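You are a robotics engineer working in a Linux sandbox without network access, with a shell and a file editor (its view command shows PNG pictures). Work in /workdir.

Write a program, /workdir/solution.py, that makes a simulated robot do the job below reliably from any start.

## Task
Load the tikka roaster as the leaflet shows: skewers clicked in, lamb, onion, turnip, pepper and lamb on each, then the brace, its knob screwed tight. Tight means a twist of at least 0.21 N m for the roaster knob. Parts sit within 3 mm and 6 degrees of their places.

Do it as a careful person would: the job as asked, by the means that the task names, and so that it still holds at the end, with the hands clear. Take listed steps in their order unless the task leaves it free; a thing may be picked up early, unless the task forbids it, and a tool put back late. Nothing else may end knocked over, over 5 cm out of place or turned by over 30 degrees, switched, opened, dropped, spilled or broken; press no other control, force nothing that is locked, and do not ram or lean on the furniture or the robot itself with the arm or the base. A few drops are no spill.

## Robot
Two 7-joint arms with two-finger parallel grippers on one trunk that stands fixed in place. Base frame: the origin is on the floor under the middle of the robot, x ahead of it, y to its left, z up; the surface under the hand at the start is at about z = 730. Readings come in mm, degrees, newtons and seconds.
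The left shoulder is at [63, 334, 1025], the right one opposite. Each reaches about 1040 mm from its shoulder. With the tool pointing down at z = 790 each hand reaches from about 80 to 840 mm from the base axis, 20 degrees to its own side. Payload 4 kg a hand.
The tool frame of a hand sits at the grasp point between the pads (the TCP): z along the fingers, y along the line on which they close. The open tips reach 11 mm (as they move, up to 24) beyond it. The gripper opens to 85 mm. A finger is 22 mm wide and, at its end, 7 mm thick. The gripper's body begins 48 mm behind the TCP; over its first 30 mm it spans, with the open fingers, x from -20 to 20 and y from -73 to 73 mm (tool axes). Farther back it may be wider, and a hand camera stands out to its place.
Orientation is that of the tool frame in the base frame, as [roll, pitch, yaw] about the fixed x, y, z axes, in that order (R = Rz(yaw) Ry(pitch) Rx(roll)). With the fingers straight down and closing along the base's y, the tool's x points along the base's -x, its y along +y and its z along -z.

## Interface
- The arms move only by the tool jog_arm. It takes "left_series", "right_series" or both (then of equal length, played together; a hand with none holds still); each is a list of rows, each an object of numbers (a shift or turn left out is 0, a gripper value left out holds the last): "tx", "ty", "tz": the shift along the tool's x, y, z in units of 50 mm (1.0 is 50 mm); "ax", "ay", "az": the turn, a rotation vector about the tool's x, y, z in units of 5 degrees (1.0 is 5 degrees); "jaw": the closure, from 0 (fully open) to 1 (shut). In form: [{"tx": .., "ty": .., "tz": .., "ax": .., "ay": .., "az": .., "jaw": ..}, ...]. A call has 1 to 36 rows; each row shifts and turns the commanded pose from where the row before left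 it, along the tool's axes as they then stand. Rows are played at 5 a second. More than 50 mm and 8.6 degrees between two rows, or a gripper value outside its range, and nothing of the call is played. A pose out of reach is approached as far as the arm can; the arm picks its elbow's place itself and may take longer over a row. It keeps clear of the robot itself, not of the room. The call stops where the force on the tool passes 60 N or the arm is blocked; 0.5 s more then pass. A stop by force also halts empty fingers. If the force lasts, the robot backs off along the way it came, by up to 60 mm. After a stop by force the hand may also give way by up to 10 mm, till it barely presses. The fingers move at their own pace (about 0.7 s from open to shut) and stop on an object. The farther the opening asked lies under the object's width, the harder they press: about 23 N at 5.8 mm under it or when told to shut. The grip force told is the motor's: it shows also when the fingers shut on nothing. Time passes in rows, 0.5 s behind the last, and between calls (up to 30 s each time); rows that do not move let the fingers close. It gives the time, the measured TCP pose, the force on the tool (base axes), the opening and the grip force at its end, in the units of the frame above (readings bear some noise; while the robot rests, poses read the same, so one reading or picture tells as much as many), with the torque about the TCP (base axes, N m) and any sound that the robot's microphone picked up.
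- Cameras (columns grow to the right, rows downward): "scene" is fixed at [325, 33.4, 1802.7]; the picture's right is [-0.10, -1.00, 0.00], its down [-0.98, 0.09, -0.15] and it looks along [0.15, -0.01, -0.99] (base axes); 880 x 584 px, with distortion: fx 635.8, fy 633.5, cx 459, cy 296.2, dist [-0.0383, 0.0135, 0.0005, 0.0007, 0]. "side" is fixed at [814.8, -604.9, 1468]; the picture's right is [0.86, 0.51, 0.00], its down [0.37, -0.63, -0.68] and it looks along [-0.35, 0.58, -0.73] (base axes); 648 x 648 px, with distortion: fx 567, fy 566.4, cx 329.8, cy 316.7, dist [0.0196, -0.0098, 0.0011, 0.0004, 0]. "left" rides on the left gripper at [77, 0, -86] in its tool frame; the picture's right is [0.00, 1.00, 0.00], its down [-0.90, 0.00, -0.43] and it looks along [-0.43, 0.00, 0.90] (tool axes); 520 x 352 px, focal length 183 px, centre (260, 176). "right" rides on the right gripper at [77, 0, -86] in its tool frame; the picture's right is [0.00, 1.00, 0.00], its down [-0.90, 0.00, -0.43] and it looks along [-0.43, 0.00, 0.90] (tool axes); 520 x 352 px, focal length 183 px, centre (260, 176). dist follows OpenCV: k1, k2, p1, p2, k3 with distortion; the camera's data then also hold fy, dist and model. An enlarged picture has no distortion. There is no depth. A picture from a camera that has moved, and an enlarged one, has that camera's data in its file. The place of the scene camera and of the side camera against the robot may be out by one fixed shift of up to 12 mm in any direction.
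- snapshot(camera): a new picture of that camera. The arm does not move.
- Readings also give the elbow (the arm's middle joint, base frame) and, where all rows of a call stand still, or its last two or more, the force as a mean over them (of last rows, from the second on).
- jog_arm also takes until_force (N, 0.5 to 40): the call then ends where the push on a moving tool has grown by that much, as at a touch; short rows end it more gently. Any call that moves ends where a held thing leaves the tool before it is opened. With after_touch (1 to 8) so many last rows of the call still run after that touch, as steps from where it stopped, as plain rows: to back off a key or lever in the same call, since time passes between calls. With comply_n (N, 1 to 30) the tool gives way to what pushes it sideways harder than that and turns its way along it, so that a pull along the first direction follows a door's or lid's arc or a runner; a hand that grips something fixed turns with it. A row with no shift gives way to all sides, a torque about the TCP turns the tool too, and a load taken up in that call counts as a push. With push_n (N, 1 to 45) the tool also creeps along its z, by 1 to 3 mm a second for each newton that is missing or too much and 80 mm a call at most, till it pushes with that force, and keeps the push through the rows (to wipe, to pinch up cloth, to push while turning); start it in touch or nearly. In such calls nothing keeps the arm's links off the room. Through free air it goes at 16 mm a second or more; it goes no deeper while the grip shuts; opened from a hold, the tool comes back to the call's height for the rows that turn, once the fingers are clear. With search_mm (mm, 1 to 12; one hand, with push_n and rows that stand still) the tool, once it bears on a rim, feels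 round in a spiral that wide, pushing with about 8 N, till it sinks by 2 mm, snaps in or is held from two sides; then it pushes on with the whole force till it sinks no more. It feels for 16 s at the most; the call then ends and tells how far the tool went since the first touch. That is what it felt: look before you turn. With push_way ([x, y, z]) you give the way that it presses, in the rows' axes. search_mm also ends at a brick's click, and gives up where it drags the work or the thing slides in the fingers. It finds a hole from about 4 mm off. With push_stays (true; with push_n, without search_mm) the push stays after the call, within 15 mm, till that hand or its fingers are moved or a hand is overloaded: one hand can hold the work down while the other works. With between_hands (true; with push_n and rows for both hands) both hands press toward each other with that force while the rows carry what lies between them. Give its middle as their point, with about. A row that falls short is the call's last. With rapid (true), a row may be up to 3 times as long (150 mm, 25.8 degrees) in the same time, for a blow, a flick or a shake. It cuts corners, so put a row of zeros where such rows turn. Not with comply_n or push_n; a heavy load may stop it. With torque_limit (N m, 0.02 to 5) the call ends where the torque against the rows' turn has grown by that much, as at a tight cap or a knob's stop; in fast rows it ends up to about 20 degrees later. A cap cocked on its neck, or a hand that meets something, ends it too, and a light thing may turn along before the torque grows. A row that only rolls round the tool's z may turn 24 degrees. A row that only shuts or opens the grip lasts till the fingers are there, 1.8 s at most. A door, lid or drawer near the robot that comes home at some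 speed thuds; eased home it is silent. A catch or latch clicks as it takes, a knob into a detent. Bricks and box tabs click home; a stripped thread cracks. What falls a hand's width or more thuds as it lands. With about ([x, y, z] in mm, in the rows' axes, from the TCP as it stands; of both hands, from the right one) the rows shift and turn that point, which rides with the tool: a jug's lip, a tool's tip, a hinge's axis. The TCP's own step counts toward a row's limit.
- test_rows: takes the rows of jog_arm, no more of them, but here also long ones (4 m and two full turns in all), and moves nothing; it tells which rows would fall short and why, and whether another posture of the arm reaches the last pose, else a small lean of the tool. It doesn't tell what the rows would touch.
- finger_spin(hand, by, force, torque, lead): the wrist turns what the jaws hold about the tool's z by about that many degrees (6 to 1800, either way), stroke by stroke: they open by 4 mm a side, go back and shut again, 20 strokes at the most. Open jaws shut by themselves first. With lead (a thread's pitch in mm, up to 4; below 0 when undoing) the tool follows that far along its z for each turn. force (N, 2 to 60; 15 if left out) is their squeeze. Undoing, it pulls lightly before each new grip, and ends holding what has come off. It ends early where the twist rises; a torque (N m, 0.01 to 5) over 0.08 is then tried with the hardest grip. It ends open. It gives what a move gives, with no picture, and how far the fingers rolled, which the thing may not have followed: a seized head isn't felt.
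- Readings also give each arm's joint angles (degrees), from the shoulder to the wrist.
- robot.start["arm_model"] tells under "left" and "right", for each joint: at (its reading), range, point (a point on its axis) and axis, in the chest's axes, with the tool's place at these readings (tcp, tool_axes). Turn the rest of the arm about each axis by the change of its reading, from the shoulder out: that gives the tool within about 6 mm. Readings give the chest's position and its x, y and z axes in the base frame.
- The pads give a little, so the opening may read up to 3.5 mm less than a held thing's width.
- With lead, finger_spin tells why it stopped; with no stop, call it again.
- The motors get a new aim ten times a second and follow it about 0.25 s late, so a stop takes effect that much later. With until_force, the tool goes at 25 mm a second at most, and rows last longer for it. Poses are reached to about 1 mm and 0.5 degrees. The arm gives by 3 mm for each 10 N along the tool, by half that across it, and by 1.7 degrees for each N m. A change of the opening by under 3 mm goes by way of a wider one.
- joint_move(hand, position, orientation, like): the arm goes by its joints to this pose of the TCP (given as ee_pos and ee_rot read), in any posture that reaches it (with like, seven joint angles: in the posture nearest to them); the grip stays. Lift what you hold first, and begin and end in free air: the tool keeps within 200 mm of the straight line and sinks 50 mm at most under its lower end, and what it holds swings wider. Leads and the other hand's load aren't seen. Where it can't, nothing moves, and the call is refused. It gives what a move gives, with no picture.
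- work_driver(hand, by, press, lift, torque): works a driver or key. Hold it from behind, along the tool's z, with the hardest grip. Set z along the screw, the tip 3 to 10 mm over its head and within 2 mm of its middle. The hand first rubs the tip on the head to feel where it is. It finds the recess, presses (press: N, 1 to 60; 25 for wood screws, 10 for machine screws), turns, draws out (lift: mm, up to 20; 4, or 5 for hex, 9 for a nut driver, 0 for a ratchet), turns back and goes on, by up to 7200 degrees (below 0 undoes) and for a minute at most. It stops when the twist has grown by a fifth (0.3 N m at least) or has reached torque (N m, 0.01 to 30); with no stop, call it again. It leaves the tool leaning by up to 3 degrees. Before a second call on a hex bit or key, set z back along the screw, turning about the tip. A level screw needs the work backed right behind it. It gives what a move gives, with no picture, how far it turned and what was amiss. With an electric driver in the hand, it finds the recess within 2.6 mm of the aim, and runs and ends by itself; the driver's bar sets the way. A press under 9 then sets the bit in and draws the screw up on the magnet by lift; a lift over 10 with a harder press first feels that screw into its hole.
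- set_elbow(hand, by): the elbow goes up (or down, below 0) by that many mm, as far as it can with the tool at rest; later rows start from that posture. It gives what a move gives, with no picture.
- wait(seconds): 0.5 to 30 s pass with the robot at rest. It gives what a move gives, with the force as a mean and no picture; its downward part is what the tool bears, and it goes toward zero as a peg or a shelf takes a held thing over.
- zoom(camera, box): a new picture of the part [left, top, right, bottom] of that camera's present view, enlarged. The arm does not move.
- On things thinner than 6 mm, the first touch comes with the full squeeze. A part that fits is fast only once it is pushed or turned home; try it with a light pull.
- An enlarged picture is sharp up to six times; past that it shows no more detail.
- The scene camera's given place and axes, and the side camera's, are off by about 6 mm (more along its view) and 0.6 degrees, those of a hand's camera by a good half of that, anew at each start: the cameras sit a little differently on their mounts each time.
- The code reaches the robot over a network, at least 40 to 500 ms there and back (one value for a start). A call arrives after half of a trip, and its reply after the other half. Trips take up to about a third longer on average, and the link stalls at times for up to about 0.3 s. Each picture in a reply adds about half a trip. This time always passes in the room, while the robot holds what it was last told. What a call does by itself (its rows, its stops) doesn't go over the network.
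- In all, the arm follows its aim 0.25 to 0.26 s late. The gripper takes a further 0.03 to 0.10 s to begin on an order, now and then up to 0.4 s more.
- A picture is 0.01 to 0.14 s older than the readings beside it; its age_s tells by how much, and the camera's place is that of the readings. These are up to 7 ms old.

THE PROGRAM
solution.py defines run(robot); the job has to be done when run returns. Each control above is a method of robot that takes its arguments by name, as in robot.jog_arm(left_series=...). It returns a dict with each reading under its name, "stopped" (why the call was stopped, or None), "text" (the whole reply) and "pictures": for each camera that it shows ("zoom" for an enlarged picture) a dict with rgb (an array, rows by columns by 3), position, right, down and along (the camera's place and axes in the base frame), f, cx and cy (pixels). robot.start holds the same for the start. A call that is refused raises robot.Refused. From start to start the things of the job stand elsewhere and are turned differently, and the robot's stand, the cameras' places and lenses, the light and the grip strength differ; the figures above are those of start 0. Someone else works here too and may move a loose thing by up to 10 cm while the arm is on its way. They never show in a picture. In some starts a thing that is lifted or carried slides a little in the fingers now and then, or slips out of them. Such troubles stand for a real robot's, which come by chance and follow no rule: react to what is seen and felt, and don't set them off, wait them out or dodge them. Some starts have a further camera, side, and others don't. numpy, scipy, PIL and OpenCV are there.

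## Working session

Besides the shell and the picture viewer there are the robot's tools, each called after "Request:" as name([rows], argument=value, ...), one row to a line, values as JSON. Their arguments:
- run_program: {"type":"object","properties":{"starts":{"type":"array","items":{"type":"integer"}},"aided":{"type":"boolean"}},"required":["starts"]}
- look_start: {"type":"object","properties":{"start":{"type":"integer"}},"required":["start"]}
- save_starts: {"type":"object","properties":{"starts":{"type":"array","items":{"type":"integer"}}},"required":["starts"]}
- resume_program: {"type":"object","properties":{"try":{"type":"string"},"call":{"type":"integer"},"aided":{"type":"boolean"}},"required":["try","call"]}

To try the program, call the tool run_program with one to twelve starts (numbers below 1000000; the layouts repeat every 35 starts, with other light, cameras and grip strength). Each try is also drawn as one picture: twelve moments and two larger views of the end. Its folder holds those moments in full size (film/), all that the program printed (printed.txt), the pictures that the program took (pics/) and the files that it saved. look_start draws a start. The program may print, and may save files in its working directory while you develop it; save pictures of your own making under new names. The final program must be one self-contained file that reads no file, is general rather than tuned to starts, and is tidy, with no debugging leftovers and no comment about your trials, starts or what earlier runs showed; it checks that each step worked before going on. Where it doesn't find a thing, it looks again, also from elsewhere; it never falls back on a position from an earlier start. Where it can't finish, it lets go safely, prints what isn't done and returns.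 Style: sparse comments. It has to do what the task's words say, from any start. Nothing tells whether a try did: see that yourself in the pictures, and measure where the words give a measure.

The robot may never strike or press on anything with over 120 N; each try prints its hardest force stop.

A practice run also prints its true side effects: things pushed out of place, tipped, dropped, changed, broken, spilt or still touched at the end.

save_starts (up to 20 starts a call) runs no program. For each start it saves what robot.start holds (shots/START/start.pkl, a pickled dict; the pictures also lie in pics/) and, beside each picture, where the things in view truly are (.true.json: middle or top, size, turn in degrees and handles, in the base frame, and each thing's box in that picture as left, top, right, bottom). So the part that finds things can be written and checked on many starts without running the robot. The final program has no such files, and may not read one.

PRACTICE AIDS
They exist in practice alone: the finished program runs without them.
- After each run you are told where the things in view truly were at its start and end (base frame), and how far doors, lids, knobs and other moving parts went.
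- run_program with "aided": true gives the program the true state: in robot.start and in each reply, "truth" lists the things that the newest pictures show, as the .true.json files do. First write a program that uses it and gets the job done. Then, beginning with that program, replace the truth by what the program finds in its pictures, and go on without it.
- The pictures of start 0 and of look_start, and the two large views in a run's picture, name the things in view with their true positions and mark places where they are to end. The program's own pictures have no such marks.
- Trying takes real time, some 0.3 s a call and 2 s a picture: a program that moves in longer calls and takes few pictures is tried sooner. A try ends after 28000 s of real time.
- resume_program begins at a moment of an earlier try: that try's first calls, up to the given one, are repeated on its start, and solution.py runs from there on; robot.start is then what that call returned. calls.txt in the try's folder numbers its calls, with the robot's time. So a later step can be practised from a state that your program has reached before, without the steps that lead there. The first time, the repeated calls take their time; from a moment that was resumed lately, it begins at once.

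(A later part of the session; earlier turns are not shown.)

```bash
cd /workdir; cat src/c_things.py src/d_parts.py
```

```text
COUNTER, COUNTER_REACH = np.array([590.0, 110.0, TABLE]), (380, 520)
THIRDS = spin(2, np.array([0, 120, 240]))
ALL_ROUND = spin(2, np.arange(0, 360, 15))
SOCKETS = THIRDS @ np.array([56.0, 0, 0])
DISH, RIM, BOSS, COLLAR, SHOULDER, STUD, ROD = 4.5, 22.0, 19.2, 32.6, 152.0, 170.0, 133.5
LEAFLET = np.array([[0, 210, 0], [0, -210, 0], [0, -210, 297], [0, 210, 297]]) @ spin(1, 30).T
STAND = np.array([[25, 78, 0], [-25, 78, 0], [-25, -78, 0], [25, -78, 0]], float)


def coloured(name, log):
    red, yellow, green, light = hues(log)
    return {"lamb": lambda: (red > 0.33) & (yellow > -0.15) & (np.abs(yellow - 0.8 * red + 0.38) > 0.085),
            "onion": lambda: (green < -0.1) & (yellow < np.minimum(0.16 - 0.45 * red, 0.04)) & (light > -1.1),
            "turnip": lambda: (green > 0.075) & (np.abs(red) < 0.115) & (light > -0.95),
            "pepper": lambda: red < -0.25,
            "wood": lambda: (np.abs(red - 0.2) < 0.1) & (green > 0.05) & (yellow > 0.22),
            "board": lambda: coloured("wood", log) | (red > 0.4) & (np.abs(yellow - 0.8 * red + 0.38) < 0.085),
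            "black": lambda: (light < -0.65) & (np.abs(red) < 0.2) & (np.abs(yellow) < 0.2),
            "bare": lambda: (np.abs(green) < 0.075) & (np.abs(red) < 0.12) & (light > -1.05)}[name]()


def views_of(shots, points, steepest=10.0):
    """The colours of the points in each picture, but for those seen at too flat an angle."""
    views = np.array([shot.colours(points) for shot in shots])
    for view, shot in zip(views, shots):
        ray = shot.eye - points
        view[norm(ray[..., :2], axis=-1) > steepest * ray[..., 2]] = np.nan
    return views


def colour_share(name, shots, points, steepest=10.0):
    """For each point, the share of the pictures that show this colour there; NaN where none shows it."""
    views = views_of(shots, points, steepest)
    seen = np.isfinite(views[..., 0]).sum(0)
    return coloured(name, views).sum(0) / np.where(seen, seen, np.nan)


def balls(points, radius):
    points = np.reshape(points, (-1, 3))
    return np.c_[points, np.full(len(points), radius)]


def column(foot, top, radius, spacing=5):
    return balls(np.linspace(foot, top, int(norm(top - foot) / spacing) + 2), radius)


def placed_balls(T, body):
    return np.c_[apply(T, body[:, :3]), body[:, 3]]


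def nudged(pose, x, pivot=np.zeros(3)):
    return pose @ frame(pivot + x[:3], rotation(x[3:])) @ frame(-pivot)


def find_wall(shots):
    points = grid(COUNTER + [0, 470, 0], (350, 200), 2)
    return match_flat(shots, line([-300, 0, 0], [300, 0, 0], 150), points, np.arange(-4, 4.1, 0.25))[0]


def find_leaflet(shots):
    points = grid(COUNTER + [220, -60, 6], (130, 400), 2)
    foot = match_flat(shots, line(*LEAFLET[:2], 100), points, np.arange(-6, 6.1, 0.5))[0][0]
    poses = foot @ frame(grid(np.zeros(3), (15, 200), 3).reshape(-1, 3))
    scores = edge_score(shots, polygon(LEAFLET, 12), poses, 2.5)
    return poses[scores.argmax()], scores.max()


def find_stand(shots, centre, reach):
    points = grid(centre + 18 * UP, reach, 2)
    wood = spread_over(colour_share("wood", shots, points), disc(16))
    return match_flat(shots, polygon(STAND, 3), points, np.arange(0, 180, 3), np.minimum(wood, 0.25) - 0.25)[0]


def seen_from(pose, shot):
    """Where the eye is in the frame of a pose."""
    return (shot.eye - pose[:3, 3]) @ pose[:3, :3]


class Part:
    """Something to be fitted. Its z points up once it is in place.
    A hold is a handle, a turn of the hand and a cost; tilts and margins (of the opening) map to costs."""

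    turns, handle, focus = ALL_ROUND, np.zeros(3), np.zeros(3)
    firm, thin, clearance = True, False, 1.5
    slides, pivots, play, clear = [0], [0], 1.5, 0.45

    def __init__(self, pose, doubt=0.0):
        self.pose, self.doubt = pose, doubt
        self.floors, self.bumps = [TABLE], np.zeros((0, 4))
        self.held = self.origin = self.lay = None

    @property
    def holds(self):
        return [(self.handle, np.eye(3), 0)]

    @property
    def middle(self):
        return apply(self.pose, self.focus[None])[0]

    @property
    def at(self):
        return self.pose[:3, 3]

    @property
    def hulls(self):
        return box_corners(self.box[None])

    def beside(self, other):
        return norm((self.middle - other.middle)[:2]) < 24

    def fit(self, shots, spread, reaches):
        """Moves the pose onto the pictures' edges; returns the share of the outline that lies on them."""
        def model(x, shot):
            pose = nudged(self.pose, x, self.handle)
            return placed(pose, self.outline(seen_from(pose, shot)))

        x, quality = fit_outline(shots, model, np.zeros(6), spread, reaches)
        self.pose = nudged(self.pose, x, self.handle)
        return quality

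    def shows(self, shot):
        """Whether the picture shows the part at its pose."""
        return type(self)(self.pose).fit([shot], [1, 1, 1, 0.5, 0.5, 0.5], [2, 1.5]) > 0.35

    def best_of(self, shots, poses, slack):
        poses = poses.reshape(-1, 4, 4)
        scores = sum(edge_score([shot], self.outline(seen_from(self.pose, shot)), poses, slack) for shot in shots)
        self.pose = poses[scores.argmax()]

    def span(self, held):
        """The width between the fingers."""
        return self.width

    def follow(self, shot):
        """Moves a held part's pose only if the picture clearly shows that it has slid by more than its play."""
        before, closing = self.pose, shot.tool[:3, 1] @ self.pose[:3, :3]
        pivoted = before @ frame(self.handle, rotation(np.outer(self.pivots, closing))) @ frame(-self.handle)
        self.best_of([shot], pivoted[:, None] @ frame(np.outer(self.slides, np.cross(closing, UP))), 0.6)
        if self.fit([shot], self.looseness, [2, 1.5, 1.2]) < self.clear or norm((self.pose - before)[:3, 3]) < self.play:
            self.pose = before


class Skewer(Part):
    kind, width, radius, handle = "skewer", 4.8, 90, 112 * UP
    tilts, margins = {12: 0.1, 20: 0, 30: 0.5, 65: 1.5}, {15: 0}
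    pivots, play, clear, looseness = np.arange(-6, 6, 0.25), 2.0, 0.6, [0.5, 0.3, 1.5, 0.3, 1, 0.01]
    box = np.array([[-10, -10, -26], [10, 10, ROD]])
    hulls = box_corners(np.array([[[-11, -11, -15], [11, 11, 1]], [[-3, -3, 0], [3, 3, ROD]]]))
    body = np.vstack([column(0 * UP, (ROD - 2.5) * UP, 2.5), balls(-7 * UP, 11)])

    @staticmethod
    def rod(foot, top, eye):
        return np.vstack([flanks(foot, top - 13 * UP, [2.5], 14, eye),
                          flanks(top - 11 * UP, top - 2 * UP, [2.3, 1.0], 3, eye)])

    def outline(self, eye):
        return np.vstack([circle(-1 * UP, 10, 36), self.rod(8 * UP, ROD * UP, eye)])

    @classmethod
    def search(cls, scene, shots, centre, reach):
        stand, score = find_stand(shots, centre, reach)
        if score < 0.5:
            return []
        scene.stand = stand
        holes = stand @ frame(np.outer([-50, 0, 50], [0, 1, 0]) + 13.7 * UP)
        wood = [np.nan_to_num(colour_share("wood", shots, grid(hole[:3, 3], 5, 1)), nan=1).mean() for hole in holes]
        return [cls(hole) for hole, share in zip(holes, wood) if share < 0.5]

    def locate(self, scene, shots):
        self.pose = frame(self.at)
        self.best_of(shots, shifted(self.pose, grid(np.zeros(3), 7, 1)), 1.5)
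        self.best_of(shots, frame(self.at, rotation(grid(np.zeros(3), 5, 0.4).reshape(-1, 3))), 1.0)
        quality = self.fit(shots, [3, 3, 0.3, 1.5, 1.5, 0.01], [3, 2, 1.5, 1])
        self.origin = self.pose
        return quality > 0.35 and self.shows(shots[-1])


def brace_plan():
    end, hole = SOCKETS[0], [1, 1, 1, -1, -1, -1, 1]
    arm = np.vstack([line([45, 6, 0], [17, 6, 0], 10), line([17, -6, 0], [45, -6, 0], 10), circle(end, 4, 10) * hole,
                     np.delete(circle(end, 11, 24), range(10, 15), 0), circle(np.zeros(3), 16, 36)[3:10]])
    return np.vstack([circle(np.zeros(3), 4.5, 12) * hole] + [placed(frame(R=R @ spin(2, 180)), arm) for R in THIRDS])


class Brace(Part):
    kind, width, radius, handle, thin = "brace", 11.8, 75, np.array([-31.0, 0, -2]), True
    turns, tilts, margins = THIRDS, {0: 0.15, 12: 0, 24: 0.3, 40: 1}, {14: 0}
    slides, pivots, play, looseness = np.arange(-7, 8), np.arange(-16, 17, 2), 0.3, [2, 0.7, 1, 1, 3, 2]
    plan, box = brace_plan(), np.array([[-67, -67, -4], [67, 67, 0]])
    hulls = apply(frame(R=THIRDS)[:, None], box_corners(np.array([[[-68, -12, -4], [14, 12, 0]]])))[:, 0]
    body = np.vstack([balls(circle(-11 * UP, 23, 16)[:, :3], 11), balls(-11 * UP, 11)]
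                     + [column(-4 * UP, -1.1 * end - 4 * UP, 5) for end in SOCKETS])

    def outline(self, eye):
        return silhouette(self.plan, 4, eye)

    @classmethod
    def search(cls, scene, shots, centre, reach):
        points = grid(centre + 22.4 * UP, reach, 2)
        puck = spread_over(colour_share("wood", shots, points), disc(15))
        pose, score = match_flat(shots, cls.plan, points, np.arange(0, 120, 4), np.minimum(2 * puck, 0.5) - 0.5)[0]
        return [cls(pose)] if score > 0.4 else []

    def locate(self, scene, shots):
        turned = self.pose @ frame(R=spin(2, np.arange(-6, 7, 3)))
        self.best_of(shots, shifted(turned[:, None, None], grid(np.zeros(3), 6, 1.5)), 1.5)
        quality = self.fit(shots, [4, 4, 2, 0.3, 0.3, 3], [3, 2, 1.5, 1])
        self.floors = [self.at[2] - 4 - self.clearance]
        self.origin = self.pose
        return quality > 0.35 and self.shows(shots[-1])


class Fallen:
    """A steel part that may lie anyhow: flat turns it level, and its anchors may each be at another height."""

    thin, play, clear, pivots = True, 0.5, 0.5, np.arange(-16, 16, 0.5)

    @classmethod
    def match(cls, shot, shots, points, turns):
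        """Matches the outline flat in one picture, then sets it at the heights on which all pictures agree."""
        model = placed(cls.flat, cls(cls.flat).outline(900 * cls.flat[2, :3]))
        for pose, score in match_flat([shot], model, points, turns)[:2]:
            views = [view for view in shots if np.isfinite(view.colours(apply(pose, model[:, :3]))).mean() > 0.5]
            if score > 0.3 and len(views) > 1:
                part = cls(pose @ cls.flat)
                anchors = shot.on_level(shot.project(apply(part.pose, cls.anchors)), pose[2, 3] + cls.rises[..., None])
                part.best_of(views, rigid(cls.anchors, anchors), 1.5)
                part.doubt = 1.5 * (1 - part.fit(views, cls.freedom, [3, 2, 1.5]))
                part.doubt += np.nanmean(colour_share("board", views, apply(part.pose, cls.steel)))
                yield part

    @classmethod
    def search(cls, scene, shots, centre, reach):
        found = []
        for shot, level in product(shots, cls.levels):
            points = grid(centre + level * UP, reach, 2)
            rows, columns = np.nonzero(np.isfinite(views_of([shot], points, 1.3)[0, ..., 0]))
            if len(rows) > 3000:
                found += cls.match(shot, shots, points[min(rows):max(rows), min(columns):max(columns)], cls.headings)
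        distinct = []
        for part in sorted(found, key=lambda part: part.doubt):
            if part.doubt < 0.9 and part.middle[2] > TABLE - 8 and not any(part.beside(other) for other in distinct):
                distinct.append(part)
        return distinct

    def locate(self, scene, shots):
        level = self.pose @ inverse(self.flat)
        turns = bearing(level[:3, 0]) + np.arange(-14, 15, 1)
        found = [part for part in self.match(shots[-1], shots, grid(level[:3, 3], 100, 1.25), turns) if part.beside(self)]
        if found:
            self.pose = found[0].pose
        return self.fit(shots, self.freedom, [2, 1.5, 1]) > 0.35 and self.shows(shots[-1])


class FallenSkewer(Fallen, Skewer):
    focus, radius, slides = 55 * UP, 100, np.arange(-6, 6.5)
    turns, tilts = spin(2, np.arange(0, 360, 10)), {-60: 2, -45: 1.5, 45: 0.3, 55: 0, 65: 0, 78: 0.5, 90: 1}
    holds = [(height * UP, np.eye(3), cost) for height, cost in ((45, 0), (30, 0.3), (70, 0.2), (95, 0.5), (115, 1))]
    flat, levels, headings = frame(R=spin(1, 90)) @ frame(-focus), [14], np.arange(0, 360, 2)
    anchors, freedom = np.array([[0, 0, 0], [0, 10, 0], [0, 0, ROD]]), [3, 3, 3, 3, 3, 0.01]
    steel = np.vstack([np.outer(np.arange(10, 120, 8), UP), circle(-7 * UP, 7, 16)[:, :3]])
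    rises = np.array([(foot, foot, tip) for foot, tip in product(range(-18, 30, 2), range(-30, 70, 2))])

    def outline(self, eye):
        foot = [flanks(-12 * UP, -2 * UP, [10], 5, eye), flanks(-25 * UP, -17 * UP, [3], 3, eye)]
        for height, facing in ((0, 1), (-13.4, -1)):
            rim = circle(height * UP, 10, 16)
            foot.append(rim[1::2] if facing * (eye[2] - height) > 0.3 * norm(eye) else
                        circle(height * UP, 10, 16, R=spin(2, bearing(eye) - 79))[:8])
        return np.vstack([self.rod(8 * UP, ROD * UP, eye), *foot])


class FallenBrace(Fallen, Brace):
    tilts = {-20: 1, **Brace.tilts}
    flat, levels, headings = np.eye(4), [12, STUD], np.arange(0, 120, 4)
    anchors, freedom, steel = SOCKETS, [3] * 6, np.vstack(-np.linspace(0.2, 0.8, 7)[:, None, None] * SOCKETS)
    rises = np.array(list(product(range(-16, 33, 4), repeat=3)))


class Knob(Part):
    kind, width, radius, clearance = "knob", 31.4, 35, 3.0
    tilts, margins = {0: 0, 25: 0, 40: 0.2, 65: 1}, {18: 0, 9: 0.5}
    slides, looseness = np.arange(-7, 7, 0.5), [2, 0.5, 2, 0.1, 1, 0.01]
    box, body = np.array([[-16, -16, -10], [16, 16, 10]]), balls(-4 * UP, 18)

    def outline(self, eye):
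        return silhouette(circle(10 * UP, 15.2, 48), 12, eye)

    @classmethod
    def search(cls, scene, shots, centre, reach):
        points = grid(centre + 14 * UP, reach, 2)
        light = np.nanmean(views_of(shots, points, 1.3), (0, -1))
        light = np.where(np.isfinite(light), mean_over(light, disc(4), 0.1), np.nan)
        ring = [np.roll(light, at, (0, 1)) for at in circle(np.zeros(3), 14, 8)[:, :2].round().astype(int)]
        contrast = np.sort(np.nan_to_num(ring - light), 0)[2]
        score = np.minimum(contrast, 1) * spread_over(colour_share("black", shots, points, 1.3), disc(7))
        score[norm(points - scene.roaster.at, axis=-1) < 105] = 0
        return [cls(frame(at - 4 * UP), 1 - value) for at, value in peaks(score, points, 0.4, 40)[:3]]

    def locate(self, scene, shots):
        self.best_of(shots, shifted(self.pose, grid(np.zeros(3), 8, 1)), 2.0)
        self.fit(shots, [4, 4, 2, 0.01, 0.01, 0.01], [3, 2, 1.5])
        return all(self.shows(shot) for shot in shots)

    def shows(self, shot):
        inner, outer = (np.nanmedian(shot.colours(circle(self.at, radius, 36)[:, :3])) for radius in (10, 24))
        return inner < min(outer - 0.35, -0.6)


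class Piece(Part):
    """Food: a box with round corners and edges, pierced along z."""

    firm, radius, margins = False, 45, {16: 0, 8: 0.5}
    turns = np.array([spin(0, flip) @ spin(2, turn) for flip in (0, 180) for turn in range(0, 360, 90)])
    tilts = {-30: 1.8, -15: 1.2, 0: 0.3, 12: 0.1, 22: 0, 30: 0, 40: 0.2, 50: 0.5, 60: 0.8, 70: 1.1, 90: 1.5}
    holds = [(np.zeros(3), spin(2, skew), (skew != 0) * (1.5 + abs(skew) / 60)) for skew in (0, -15, 15, -30, 30, 45)]
    holds.append((np.zeros(3), spin(0, 90), 1))
    slides, looseness = np.arange(-9, 9, 0.5), [1, 1, 0.5, 2, 2, 3]

    def __init__(self, pose, doubt=0.0):
        super().__init__(pose, doubt)
        half = np.array([self.width + 2, self.width + 2, self.height]) / 2
        self.box = np.array([-half, half])
        self.body = balls(grid(np.zeros(3), half[0] - half[2], half[0] - half[2]), half[2])

    @classmethod
    def search(cls, scene, shots, centre, reach):
        points = grid(centre + 14 * UP, reach, 2)
        share = colour_share(cls.kind, shots, points, 1.3)
        found = []
        for at, score in peaks(mean_over(share, disc(8)) - mean_over(share, disc(17, 13)), points, 0.3, 30):
            piece = cls(frame(at))
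            miss = piece.measure([shot for shot in shots if np.isfinite(views_of([shot], at[None], 1.3)).all()])
            piece.pose[:3, 3], piece.doubt = at, 1 - score + miss / 4
            if piece.doubt < 1.4:
                piece.settle(scene, shots)
                found.append(piece)
        return found

    def own(self, view, away):
        return coloured(self.kind, view)

    def signs(self, shot):
        """The planes from the eye that graze the piece, as normals, and the ray to its hole if one shows."""
        scale, uv = shot.scale(self.at), shot.project(self.at)
        cells = grid(np.zeros(3), 40, 0.5)[..., :2]
        view = sample(shot.log, uv + cells * scale)
        away = norm(cells, axis=-1)
        mask = (spread_over(self.own(view, away) & (away < 34), disc(5)) > 0.45).astype(np.uint8)
        labels = cv2.connectedComponents(mask)[1]
        votes = np.bincount(labels[(away < 15) & (mask > 0)], minlength=2)
        if votes.max() < 400:
            return np.zeros((0, 3)), None
        hull = cv2.convexHull(np.argwhere(np.isin(labels, np.flatnonzero(votes > 150)))[:, ::-1].astype(np.int32))
        corners = hull[:, 0, ::-1]
        outward = spin(2, np.arange(0, 360, 12))[:, :2, 0]
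        extreme = corners[(corners @ outward.T).argmax(0)]
        at = uv + (cells[tuple(extreme.T)] + 0.25 * outward) * scale
        clear = np.isfinite(sample(shot.log, at + 2.5 * scale * outward)[:, 0])
        normals = unit(np.cross(shot.rays(at + outward[:, ::-1] * [-1, 1]), shot.rays(at)))

        inside = cv2.fillConvexPoly(np.zeros(mask.shape, np.uint8), hull, 1)
        light = np.where(inside, view[..., 1 if self.kind == "pepper" else 0], np.nan)
        dark = mean_over(light, disc(15, 10), 0.1) - spread_over(light, disc(6))
        dark[spread_over(inside, disc(13)) < 0.93] = 0
        peak = np.unravel_index(dark.argmax(), dark.shape)
        return normals[clear], shot.rays(uv + cells[peak] * scale) if dark[peak] > 0.25 else None

    def extent(self, directions):
        """How far the piece reaches in these directions of its own frame."""
        half_width, half_height, corners = self.shape
        across = half_width * norm(directions[..., :2], corners, axis=-1)
        return (across ** 1.25 + np.abs(half_height * directions[..., 2]) ** 1.25) ** 0.8

    def span(self, held):
        return self.width + 2 * (self.extent(held[..., 1, :3]) - self.shape[0])

    def outline(self, eye):
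        toward = unit(eye)
        around = rotation(np.outer(np.linspace(0, 360, 49), toward)) @ unit(np.cross(toward, [0.3, 1, 0]))
        normals = unit(around + np.outer(self.extent(around), toward) / norm(eye))[:, None]
        rim = (self.extent(normals + 0.02 * np.eye(3)) - self.extent(normals - 0.02 * np.eye(3))) / 0.04
        length = np.r_[0, np.cumsum(norm(np.cross(np.diff(rim, axis=0), toward), axis=1))]
        rim = np.transpose([np.interp(np.linspace(0, length[-1], 49), length, values) for values in rim.T])
        edge = outline((rim[1:] + rim[:-1]) / 2, unit(np.diff(rim, axis=0)))
        return np.vstack([edge, circle((self.height / 2 - 2.5) * UP, 3.6, 12)])

    def measure(self, shots):
        """Fits the pose to the outlines and the hole; returns how far the outlines miss it, in mm."""
        signs = [(shot.eye, *self.signs(shot)) for shot in shots]
        signs = [sign for sign in signs if len(sign[1]) >= 12]
        if not signs:
            return np.inf
        normals = np.vstack([planes for _, planes, _ in signs])
        offsets = np.concatenate([planes @ eye for eye, planes, _ in signs])

        def misses(R, centre):
            found = [centre @ normals.T + self.extent(normals @ R) - offsets]
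            for eye, _, hole in signs:
                facing = (R[..., 2] * unit(eye - centre)).sum(-1, keepdims=True)
                if hole is None:
                    found += [6 * over(np.abs(facing), 0.5)] * 2
                else:
                    mouth = np.sign(facing) * np.clip((np.sqrt(over(1, facing ** 2)) - 0.08) / 0.22, 0, 1)
                    found += [np.cross(hole, centre + mouth * (self.height / 2 - 2) * R[..., 2] - eye)] * 2
            return np.concatenate(found, -1)

        turns = np.concatenate([spin(2, heading) @ spin(1, tilt) @ spin(2, np.arange(0, 90, 10) - heading)
                                for tilt in range(0, 91, 15) for heading in range(0, 360, 15)])
        weak, usual = np.diag([0.01, 0.01, 0.3]), np.r_[self.at[:2], TABLE + 14]
        centres = (offsets - self.extent(normals @ turns)) @ normals + usual @ weak
        centres = centres @ inverse(normals.T @ normals + weak)
        best = np.log1p(misses(turns, centres) ** 2).sum(-1).argmin()
        fit = least_squares(lambda x: np.r_[misses(rotation(x[3:]) @ turns[best], x[:3]), (x[:3] - usual) / [40, 40, 14]],
                            np.r_[centres[best], 0, 0, 0], loss="cauchy", f_scale=0.8, x_scale=[1, 1, 1, 4, 4, 4])
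        R = rotation(fit.x[3:]) @ turns[best]
        self.pose = frame(fit.x[:3], R if R[2, 2] > 0 else R @ spin(0, 180))
        return np.percentile(np.abs(fit.fun[:len(normals)]), 75)

    def settle(self, scene, shots):
        """Sets the piece square on what it lies on, unless it leans on something."""
        foot = np.r_[self.at[:2], BOARD - 4]
        ring = np.vstack([circle(foot, radius, 48)[:, :3] for radius in (29, 34)])
        other = max(1 - np.nanmean(colour_share(self.kind, shots, ring)), 0.1)
        bare, board = (np.nanmean(colour_share(name, shots, ring)) / other for name in ("bare", "board"))
        even = max(bare, board) > 0.95
        nearest = np.abs(self.pose[2, :3]).argmax()
        upward = self.pose[:3, nearest] * np.sign(self.pose[2, nearest])
        askew = np.degrees(np.arccos(min(upward[2], 1)))
        level = self.at[2] - (self.height if nearest == 2 else self.width + 1) / 2
        floor = BOARD if (board > bare if even else level > BOARD - 4 and board > 0.15) else TABLE
        self.floors = [TABLE, BOARD]
        if scene.roaster.holds(self.at):
            floor, even, self.floors = TABLE + DISH, False, [TABLE + DISH]
        if even or askew < 12 and abs(level - floor) < 4.5 or askew < 25 and floor == BOARD and level > BOARD - 0.5:
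            R = rotation(askew * unit(np.cross(upward, UP))) @ self.pose[:3, :3]
            self.pose = frame(self.at + (floor - level) * UP, R)
            self.floors = [other for other in self.floors if other >= floor]

    def shows(self, shot):
        ring = np.vstack([circle(self.height / 2 * UP, radius, 24)[:, :3] for radius in (8, 10, 12)])
        return np.nanmean(colour_share(self.kind, [shot], apply(self.pose, ring))) > 0.4

    def locate(self, scene, shots):
        seen = self.at
        for shot in shots:
            scene.mask(shot)
        if len(self.signs(shots[-1])[0]) < 12 or self.measure(shots) > 1.5 or norm(self.at - seen) > 30:
            return False
        self.settle(scene, shots)
        if not scene.roaster.holds(self.at):
            self.bumps = surroundings(shots, self)
        return True


class Lamb(Piece):
    kind, width, height, shape, pinch = "lamb", 33.0, 26.0, (16.8, 13.4, 1.49), 4.5

    def own(self, view, away):
        """Its sheen can have the red board's colour, which counts only where no board is near."""
        if coloured("board", view)[away > 28].mean() > 0.02:
            return coloured("lamb", view)
        return view[..., 0] - view[..., 1] > 0.32


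class Onion(Piece):
    kind, width, height, shape, pinch = "onion", 34.0, 16.0, (17.4, 8.3, 1.27), 2.9


class Turnip(Piece):
    kind, width, height, shape, pinch = "turnip", 30.3, 21.0, (15.6, 10.8, 1.22), 3.0


class Pepper(Piece):
    kind, width, height, shape, pinch = "pepper", 35.0, 15.0, (17.7, 7.8, 1.33), 3.8


FOODS = [Lamb, Onion, Turnip, Pepper]
LAYERS = [*FOODS, Lamb]
FALLEN = {Skewer: FallenSkewer, Brace: FallenBrace}


def surroundings(shots, piece):
    """Balls for the boards and for whatever else stands round a piece, from their colours."""
    points = grid(np.r_[piece.at[:2], BOARD - 3], 90, 2)
    bare, board = (colour_share(name, shots, points) for name in ("bare", "board"))
    food = spread_over(sum(colour_share(kind.kind, shots, points) for kind in FOODS) > 0.6, disc(5)) > 0.6
    free = (spread_over(food, disc(4)) > 0.02) | np.isnan(bare)
    core = (spread_over((board > 0) | free, disc(7)) > 0.93) & (spread_over(board > 0, disc(7)) > 0.3)
    flat = spread_over(core, disc(8)) > 0.01
    other = spread_over((bare == 0) & ~flat & ~free, disc(1.5)) > 0.85
    near = (norm(points - piece.at, axis=-1) < 75) & (np.indices(flat.shape) % 2 == 0).all(0)
    return np.vstack([balls(points[near & flat & (board > 0.6)], 3)]
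                     + [balls(points[near & other] + height * UP, 3) for height in (3, 15, 27)])
```

```bash
cd /workdir; cat src/e_scene.py src/b_shot.py
```

```text
class Roaster:
    """The dish with its post; stacks holds None for an empty socket, else the pieces on that skewer."""

    def __init__(self):
        self.pose, self.stacks = None, [None] * 3
        self.braced = self.tight = False

    @property
    def at(self):
        return self.pose[:3, 3]

    def holds(self, point):
        return norm((point - self.at)[:2]) < 88

    def top(self, slot):
        return COLLAR + sum(piece.height for piece in self.stacks[slot])

    def lacking(self):
        """The kinds of the parts still to be fitted, in their order."""
        kinds = [Skewer] * self.stacks.count(None)
        kinds += [kind for layer, kind in enumerate(LAYERS) for stack in self.stacks if len(stack or []) <= layer]
        return kinds + [Brace] * (not self.braced) + [Knob] * (not self.tight)

    def add(self, part, seat):
        slot = norm(SOCKETS - seat[:3, 3], axis=1).argmin()
        if isinstance(part, Skewer):
            self.stacks[slot] = []
        elif isinstance(part, Piece):
            self.stacks[slot].append(part)
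        self.braced |= isinstance(part, Brace)

    def outline(self, eye):
        lines = [circle(RIM * UP, 96, 72, 1), circle(RIM * UP, 92, 48, 1), circle(STUD * UP, 3, 16),
                 flanks((SHOULDER + 5) * UP, (STUD - 3) * UP, [4], 4, eye)]
        if self.braced:
            return np.vstack(lines + [silhouette(placed(self.brace_seats()[0], Brace.plan), 4, eye)])
        lines += [circle(SHOULDER * UP, 7, 20), flanks(100 * UP, (SHOULDER - 4) * UP, [7.3], 12, eye)]
        for slot, socket in enumerate(SOCKETS):
            if self.stacks[slot] is None:
                lines += [circle(socket + BOSS * UP, 4.4, 12, 1), circle(socket + BOSS * UP, 8.85, 16, -1)]
            else:
                lines.append(Skewer.rod(socket + (self.top(slot) + 8) * UP, socket + (COLLAR + ROD) * UP, eye))
            if self.stacks[slot] == []:
                lines.append(circle(socket + (COLLAR - 1) * UP, 10, 20))
        return np.vstack(lines)

    def hulls(self):
        """What stands up from the dish, as convex bodies."""
        posts = [(np.zeros(3), 8, 12, STUD)]
        for slot, stack in enumerate(self.stacks):
            if stack is not None:
                posts += [(SOCKETS[slot], 3, COLLAR, COLLAR + ROD), (SOCKETS[slot], 10, BOSS, COLLAR)]
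            if stack:
                posts.append((SOCKETS[slot], 22, COLLAR, self.top(slot)))
        return [apply(self.pose, np.vstack([circle(at + z * UP, radius, 8)[:, :3] for z in heights]))
                for at, radius, *heights in posts]

    def body(self):
        parts = [balls(circle(z * UP, 93, 100)[:, :3], 3) for z in (8, RIM - 3)]
        parts += [column(12 * UP, (SHOULDER - 5) * UP, 7.3), column(SHOULDER * UP, (STUD - 4) * UP, 4),
                  balls(SOCKETS + 10 * UP, 10)]
        for slot, socket in enumerate(SOCKETS):
            if self.stacks[slot] is not None:
                parts.append(placed_balls(frame(socket + COLLAR * UP), Skewer.body))
            if self.stacks[slot]:
                parts += [column(edge + (COLLAR + 8) * UP, edge + (self.top(slot) - 8) * UP, 8, 8)
                          for edge in circle(socket, 12, 8)[:, :3]]
        return placed_balls(self.pose, np.vstack(parts))

    def fit(self, shots, reaches, rim_only=False):
        def moved(x):
            return self.pose @ frame([x[0], x[1], 0], spin(2, x[2]))

        def model(x, shot):
            return placed(moved(x), self.outline(seen_from(moved(x), shot))[:72 if rim_only else None])

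        x, quality = fit_outline(shots, model, np.zeros(3), [6, 6, 3], reaches)
        self.pose = moved(x)
        return quality

    def find(self, shots):
        """Looks for the black dish anywhere on the counter."""
        points = grid(COUNTER + RIM * UP, COUNTER_REACH, 4)
        black = colour_share("black", shots, points)
        found = peaks(mean_over(black, disc(23, 18)) - mean_over(black, disc(29, 26)), points, 0.45, 150)
        if found:
            self.pose = frame(found[0][0] - RIM * UP, np.eye(3) if self.pose is None else self.pose[:3, :3])
            self.fit(shots, [10, 6, 3], rim_only=True)
        return bool(found)

    def find_turn(self, shots, slack):
        poses = self.pose @ frame(R=spin(2, np.arange(-60, 60, 0.5)))
        scores = sum(edge_score([shot], self.outline(seen_from(self.pose, shot))[120:], poses, slack) for shot in shots)
        self.pose = poses[scores.argmax()]

    def calibrate(self, camera, shots):
        """Fits the roaster's pose and the camera's mount together; returns whether they fit well."""
        def model(x, shot, count=None):
            camera.mount = nudged(MOUNT, x[4:])
            self.pose = pose @ frame(x[:3], spin(2, x[3]))
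            return placed(self.pose, self.outline(seen_from(self.pose, shot))[:count])

        pose = self.pose
        x = fit_outline(shots, lambda x, shot: model(x, shot, 72), np.zeros(10), [10, 10, 1, 0.1, 4, 4, 4, 0.4, 0.4, 0.4],
                        [12, 6, 3])[0]
        model(x, shots[0])
        self.find_turn(shots, 2)
        pose, x[:4] = self.pose, 0
        pose[2, 3] = TABLE
        x, quality = fit_outline(shots, model, x, [5, 5, 0.3, 3, 5, 5, 5, 1, 1, 1], [6, 4, 3, 2, 1, 0.8])
        model(x, shots[0])
        self.pose[2, 3] = TABLE
        camera.calibrated = quality > 0.5
        if not camera.calibrated:
            camera.mount = MOUNT
        return camera.calibrated

    @staticmethod
    def brace_seats():
        return frame((SHOULDER + 4) * UP, THIRDS @ spin(2, 180))

    def goal(self, part):
        """Where this part may go next."""
        if isinstance(part, Brace):
            return Goal(self, self.brace_seats(), STUD - SHOULDER, 5)
        if isinstance(part, Knob):
            return Goal(self, frame((STUD + 4) * UP, ALL_ROUND), 6, 0)
        layers = [-1 if stack is None else len(stack) for stack in self.stacks]
        slots = np.flatnonzero(np.array(layers) == min(layers))
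        if isinstance(part, Skewer):
            height, rise, slack = COLLAR, 13, 0
        else:
            height, rise = self.top(slots[0]) + part.height / 2, COLLAR + ROD - self.top(slots[0])
            slack = rise - 24
        seats = frame(SOCKETS[slots, None] + height * UP, ALL_ROUND).reshape(-1, 4, 4)
        return Goal(self, seats, rise, slack)


class Goal:
    """Seats in a base's frame. A part enters rise above its seat and may be let go slack above it."""

    def __init__(self, base, seats, rise, slack):
        self.base, self.seats, self.rise, self.slack = base, seats, rise, slack
        self.costs = np.zeros(len(seats))

    def shun(self, seat):
        self.costs += 2 * (norm(self.seats - seat, axis=(1, 2)) < 0.8)


class Scene:
    def __init__(self, wall):
        self.roaster, self.wall = Roaster(), wall
        self.parts, self.misses = [], []
        self.leaflet = self.stand = self.puck = self.bare = None

    def furniture(self):
        """The leaflet's wedge: its face and its two sides."""
        if self.leaflet is None:
            return np.zeros((0, 4))
        edges = np.linspace(LEAFLET[:2], LEAFLET[:1:-1], 26)
        face = balls(np.linspace(edges[:, 0], edges[:, 1], 36), 5)
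        sides = [column(top * [1, 1, 0], top, 5, 14) for top in edges[::2].reshape(-1, 3)]
        return placed_balls(self.leaflet, np.vstack([face, *sides]) * [1, 0.985, 1, 1] + [3, 0, -2, 0])

    def obstacles(self, skip=None):
        found = [self.furniture(), self.roaster.body()]
        found += [placed_balls(part.pose, part.body) for part in self.parts if part is not skip]
        if self.stand is not None:
            found.append(placed_balls(self.stand, balls(grid(-8 * UP, (18, 72), 9), 8)))
        if self.puck is not None:
            found.append(placed_balls(self.puck, Brace.body[:17]))
        return np.vstack(found)

    def wall_gap(self, points):
        return (self.wall[:3, 3] - points) @ self.wall[:3, 1]

    def mask(self, shot):
        """Blanks out the leaflet's drawings and what is on the skewers."""
        shot.hide([apply(self.leaflet, LEAFLET), *self.roaster.hulls()])

    def missed(self, part):
        """The grips that went wrong on such a part in this place."""
        return [grip for other, grip in self.misses if type(other) is type(part) and other.beside(part)]

    def doubt(self, part):
        return part.doubt + 0.25 * len(self.missed(part))

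    def search(self, kind, shots, centre=COUNTER, reach=COUNTER_REACH):
        centre = np.r_[centre[:2], TABLE]
        for shot in shots:
            self.mask(shot)
        found = kind.search(self, shots, centre, reach)
        sure = [part for part in found if not self.missed(part)]
        if kind in FALLEN and len(sure) < self.roaster.lacking().count(kind):
            for shot, part in product(shots, sure):
                shot.hide(apply(part.pose, part.hulls))
            found += FALLEN[kind].search(self, shots, centre, reach)
        return [part for part in found if self.wall_gap(part.middle) > 8]

    def resting_place(self, part):
        """Where a part can be put down: its stand, or a bare place within easy reach, upright or as it lay."""
        if part.origin is not None:
            return Goal(Part(part.origin), frame(R=part.turns), 30, 0)
        points, bare = self.bare
        nearest = cKDTree(self.obstacles(part)[:, :2]).query(points[..., :2])[0]
        score = np.minimum(nearest, 110) - 0.15 * norm(points[..., :2] - [430, 30], axis=-1)
        score -= 400 * (1 - spread_over(bare, disc(10)))
        spot = points[np.unravel_index(score.argmax(), score.shape)]
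        seats = frame(R=np.concatenate([ALL_ROUND, ALL_ROUND @ part.lay])) @ frame(-part.focus)
        lowest = apply(seats, part.hulls.reshape(-1, 3))[..., 2].min(-1)
        goal = Goal(Part(frame(spot)), shifted(seats, -np.outer(lowest, UP)), 20, 0)
        goal.costs += np.repeat([100 * isinstance(part, Skewer), 4], len(ALL_ROUND))
        return goal


MOUNT = frame([76.8, 0, -86.5], spin(2, 90) @ spin(0, -25.5))
FOCAL, PICTURE = 183.2, np.array([520, 352])


def fingertip(opening):
    """How far the fingertips reach beyond the TCP."""
    return np.interp(opening, [0, 18, 35, 56, 70, 85], [23.5, 23.5, 23, 19.5, 16, 11])


def hand_boxes(opening):
    """The hand as boxes in the tool frame: (box, low or high corner, xyz)."""
    y, tip = opening / 2, fingertip(opening)
    finger = [[(-11, y, tip - 14), (11, y + 8, tip)], [(-11, y, tip - 38), (11, y + 14, tip - 14)],
              [(-14, y - 6, tip - 52), (14, y + 30, tip - 38)], [(-20, y - 14, tip - 68), (20, y + 38, tip - 52)],
              [(-20, 0, -95), (20, 73, min(-48, tip - 68))]]
    body = [[(-38, -45, -400), (38, 45, -85)], [(-56, -20, -120), (-20, 20, -78)], [(62, -16, -122), (100, 16, -78)],
            [(20, -10, -135), (70, 10, -104)], [(0, -50, -166), (78, 50, -136)]]
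    return np.sort(np.concatenate([finger, np.array(finger) * [1, -1, 1], body]), axis=1)


def box_corners(boxes):
    return np.where(CORNERS > 0, boxes[:, 1:], boxes[:, :1])


def grid(centre, reach, step):
    """Level points round a centre: (x, y, xyz)."""
    x, y = (np.arange(-r, r + step / 2, step) for r in np.broadcast_to(reach, 2))
    return centre + np.stack(np.broadcast_arrays(x[:, None], y, 0), -1)


def sample(image, uv):
    at = np.nan_to_num(uv, nan=-9).reshape(-1, 2).astype(np.float32) - 0.5
    n = len(at)
    at = np.resize(at, (n // 1024 + 1, 1024, 2))
    values = cv2.remap(image, at, None, cv2.INTER_LINEAR, borderValue=(np.nan,) * 4)
    return values.reshape((-1,) + image.shape[2:])[:n].reshape(uv.shape[:-1] + image.shape[2:])


def hues(log):
    """Red, yellow, green and light of log colours."""
    red, yellow = log[..., 0] - log[..., 1], log[..., 1] - log[..., 2]
    return red, yellow, yellow - 1.2 * red, log.mean(-1)


class Shot:
    """A hand camera's picture as white-balanced log colours; what the hand hides is NaN."""

    def __init__(self, picture, camera, tool, opening):
        self.camera, self.tool, self.rgb = camera, tool, picture["rgb"]
        self.f, self.centre = picture["f"], np.array([picture["cx"], picture["cy"]])
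        self.log = cv2.GaussianBlur(np.log(self.rgb.astype(np.float32) + 10), (0, 0), 0.8)
        margin = 0.8 if camera.calibrated else 6
        fingers = box_corners(hand_boxes(opening)[:10] + [[-margin], [margin]])
        self.hide(apply(tool, np.maximum(fingers, [-99, -99, -75])))
        if camera.white is not None:
            self.balance()

    def balance(self):
        """Takes out the camera's white and then the light's local tint, as the bare counter shows it."""
        self.log -= self.camera.white
        cells = np.maximum(PICTURE * (self.eye[2] - TABLE) / self.f / 6, 4).astype(int)
        small, tint = cv2.resize(self.log, cells, interpolation=cv2.INTER_AREA), 0
        for limit in (0.12, 0.06):
            red, _, green, light = hues(small - tint)
            plain = (np.abs(green) < limit) & (np.abs(red) < limit + 0.04) & (light > -1.1)
            channels = np.where(plain, np.moveaxis(small, -1, 0) - light, np.nan)
            tint = np.stack([mean_over(channel, disc(13), 0.12) for channel in channels], -1)
        self.log -= cv2.resize(tint, PICTURE)

    def hide(self, bodies):
        """Blanks out convex bodies, each given by its corners."""
        hidden = np.zeros(self.log.shape[:2], np.uint8)
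        for body in bodies:
            corners = self.project(body)
            corners = corners[np.isfinite(corners[:, 0])]
            if len(corners):
                cv2.fillConvexPoly(hidden, cv2.convexHull(corners.astype(np.int32)), 1)
        self.log[hidden > 0] = np.nan

    @property
    def pose(self):
        return self.tool @ self.camera.mount

    @property
    def eye(self):
        return self.pose[:3, 3]

    def project(self, P):
        pose = self.pose
        q = (P - pose[:3, 3]) @ pose[:3, :3]
        return q[..., :2] / np.where(q[..., 2:] > 1, q[..., 2:], np.nan) * self.f + self.centre

    def rays(self, uv):
        xy = (uv - self.centre) / self.f
        return unit(np.concatenate([xy, np.ones_like(xy[..., :1])], -1)) @ self.pose[:3, :3].T

    def on_level(self, uv, z):
        ray = self.rays(uv)
        return self.eye + ray * (z - self.eye[2]) / ray[..., 2:]

    def scale(self, P):
        """Pixels to the millimetre at P."""
        return self.f / ((P - self.eye) @ self.pose[:3, 2])

    def colours(self, P):
        return sample(self.log, self.project(P))

    def across(self, P, tangents):
        """Where outline points appear, and the picture's direction across the outline there."""
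        uv = self.project(P)
        along = unit(self.project(P + 0.1 * tangents) - uv)
        return uv, np.stack([-along[..., 1], along[..., 0]], -1)

    def step(self, uv, normal, polarity, width=0.8):
        """Edge strength: the rise in brightness (polarity 1 or -1) or any change of colour (0)."""
        change = sample(self.log, uv + width * normal) - sample(self.log, uv - width * normal)
        return np.where(polarity == 0, norm(change, axis=-1) / 1.7, polarity * change.mean(-1))


class Camera:
    def __init__(self):
        self.mount, self.calibrated, self.white = MOUNT, False, None

    def balance(self, shots, bare_points):
        """Takes the usual colour at these points for white."""
        self.white = np.nanmedian([shot.colours(bare_points) for shot in shots[::3]], (0, 1, 2)).astype(np.float32)
        for shot in shots:
            shot.balance()


def outline(points, tangents, polarity=0):
    """Rows of point, tangent and edge polarity."""
    points, tangents = np.broadcast_arrays(points, tangents)
    return np.concatenate([points, tangents, np.full(points.shape[:-1] + (1,), polarity)], -1).reshape(-1, 7)


def circle(centre, radius, count, polarity=0, R=np.eye(3)):
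    turns = R @ spin(2, np.arange(count) * 360 / count)
    return outline(centre + radius * turns[..., 0], turns[..., 1], polarity)


def line(a, b, count, polarity=0):
    a, b = np.array(a, float), np.array(b, float)
    return outline(a + np.linspace(0, 1, count)[:, None] * (b - a), unit(b - a), polarity)


def polygon(corners, spacing):
    sides = zip(corners, np.roll(corners, -1, 0))
    return np.vstack([line(a, b, int(norm(b - a) / spacing) + 2)[1:-1] for a, b in sides])


def placed(T, model):
    return np.c_[apply(T, model[:, :3]), model[:, 3:6] @ T[:3, :3].T, model[:, 6]]


def flanks(a, b, radii, count, eye):
    """The two edges that a rod or a cone from a to b shows to the eye."""
    side = unit(np.cross(b - a, a - eye))
    return np.vstack([line(a + k * radii[0] * side, b + k * radii[-1] * side, count) for k in (1, -1)])


def silhouette(model, thickness, eye):
    """A plate's outline as the eye sees it: the lower edge where its side faces the eye."""
    facing = np.cross(eye - model[:, :3], model[:, 3:6])[:, 2] > 0
    return model - np.outer(facing, [0, 0, thickness, 0, 0, 0, 0])


def edge_score(shots, model, poses, slack=1.0):
    """How well an outline, set at each of the poses, lies on edges of the pictures."""
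    total = count = 0
    for shot in shots:
        P, tangents = apply(poses, model[:, :3]), model[:, 3:6] @ np.swapaxes(poses[..., :3, :3], -1, -2)
        uv, normal = shot.across(P, tangents)
        strength = shot.step(uv, normal, model[:, 6], np.maximum(slack * shot.scale(P), 0.8)[..., None])
        total = total + np.nansum(np.tanh(strength / 0.15), -1)
        count = count + np.isfinite(strength).sum(-1)
    return total / np.maximum(count, 0.5 * len(model))


def find_edges(shot, model, reach):
    """For each outline point the strongest edge within reach (mm) across it; NaN where there is none."""
    uv, normal = shot.across(model[:, :3], model[:, 3:6])
    scale = shot.scale(model[:, :3])[:, None]
    offsets = np.linspace(-1, 1, 25) * np.maximum(reach * scale, 1.5)
    strength = shot.step(uv[:, None] + offsets[..., None] * normal[:, None], normal[:, None], model[:, 6:])
    seen = np.isfinite(strength).all(1)
    strength, i = np.nan_to_num(strength), np.arange(len(uv))
    peak = strength.argmax(1)
    j = np.clip(peak, 1, 23)
    before, top, after = strength[i, j - 1], strength[i, j], strength[i, j + 1]
    offset = offsets[i, j] + (offsets[:, 1] - offsets[:, 0]) * (before - after) / (2 * (before - 2 * top + after) - 1e-6)
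    offset[~seen | (peak != j) | (top < 0.03)] = np.nan
    return uv + offset[:, None] * normal, normal / scale, seen


def fit_outline(shots, model, x, spread, reaches):
    """Moves the parameters x of model(x, shot) onto the pictures' edges; spread is how far each may be off.
    Returns them with the share of the visible outline that lies on an edge."""
    start = x = np.array(x, float)
    spread = np.array(spread, float)
    for reach in reaches:
        edges = [find_edges(shot, model(x, shot), reach) for shot in shots]

        def misses(x):
            found = []
            for shot, (uv, normal, _) in zip(shots, edges):
                points = model(x, shot)[:, :3]
                found.append(((shot.project(points) - uv) * normal).sum(1))
            return np.concatenate(found)

        miss = misses(x)
        slopes = np.stack([(misses(x + step) - miss) / 1e-3 for step in np.diag(spread) * 1e-3], 1)
        usable = np.isfinite(slopes).all(1)
        miss, slopes, change = miss[usable], slopes[usable], np.zeros(len(x))
        for width in reach * np.array([1, 0.7, 0.5, 0.35, 0.25, 0.25]):
            weights = 1 / (1 + ((miss + slopes @ change) / width) ** 2) ** 2 / (0.3 + width) ** 2
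            change = -np.linalg.solve(slopes.T * weights @ slopes + np.eye(len(x)),
                                      slopes.T * weights @ miss + (x - start) / spread)
        x = x + change * spread
    seen = sum(e[2].sum() for e in edges)
    return x, np.sum(np.abs(misses(x)) < reaches[-1] / 2) / max(seen, 0.25 * len(usable))


def flat_edges(shot, points):
    """The edges seen at a grid of level points, as doubled directions of length 0 to 1."""
    view = np.stack([cv2.GaussianBlur(c, (3, 3), 0.6) for c in np.moveaxis(shot.colours(points), -1, 0)], -1)
    gx, gy = np.gradient(view, axis=(0, 1))
    edges = ((gx + 1j * gy) ** 2).sum(-1)
    return edges / (np.abs(edges) + 1e-3)


def spread_over(values, kernel):
    return cv2.filter2D(np.nan_to_num(values).astype(np.float32), -1, kernel.astype(np.float32),
                        borderType=cv2.BORDER_CONSTANT)


def mean_over(values, kernel, least=0.4):
    return spread_over(values, kernel) / np.maximum(spread_over(np.isfinite(values), kernel), least)


def disc(outer, inner=0.0):
    r = norm(grid(np.zeros(3), int(outer) + 1, 1), axis=-1)
    kernel = (r <= outer) & (r >= inner)
    return kernel / kernel.sum()


def peaks(score, points, floor, apart):
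    """The best places of a score over a grid of points, best first."""
    found, score = [], score.copy()
    while score.max() > floor and len(found) < 20:
        at = np.unravel_index(score.argmax(), score.shape)
        found.append((points[at], score[at]))
        score[norm((points - points[at])[..., :2], axis=-1) < apart] = floor
    return found


def match_flat(shots, model, points, turns, bonus=0):
    """Searches a grid of level points for a flat outline; returns poses with their scores (0 to 1), best first."""
    step = points[1, 0, 0] - points[0, 0, 0]
    edges = np.array([flat_edges(shot, points) for shot in shots])
    edges = np.nansum(edges, 0) / np.maximum(np.isfinite(edges).sum(0), 1)
    best, heading = np.full(edges.shape, -2.0), np.zeros(edges.shape)
    for turn in turns:
        m = placed(frame(R=spin(2, turn)), model)
        cells = np.round(m[:, :2] / step).astype(int)
        half = np.abs(cells).max(0)
        kernel = np.zeros(2 * half + 1, complex)
        np.add.at(kernel, tuple((cells + half).T), -(m[:, 3] + 1j * m[:, 4]) ** 2 / len(m))
        score = spread_over(edges.real, kernel.real) + spread_over(edges.imag, kernel.imag) + bonus
        heading[score > best] = turn
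        best = np.maximum(best, score)
    return [(frame(at[:3], spin(2, at[3])), score) for at, score in peaks(best, np.dstack([points, heading]), -2, 60)]
```

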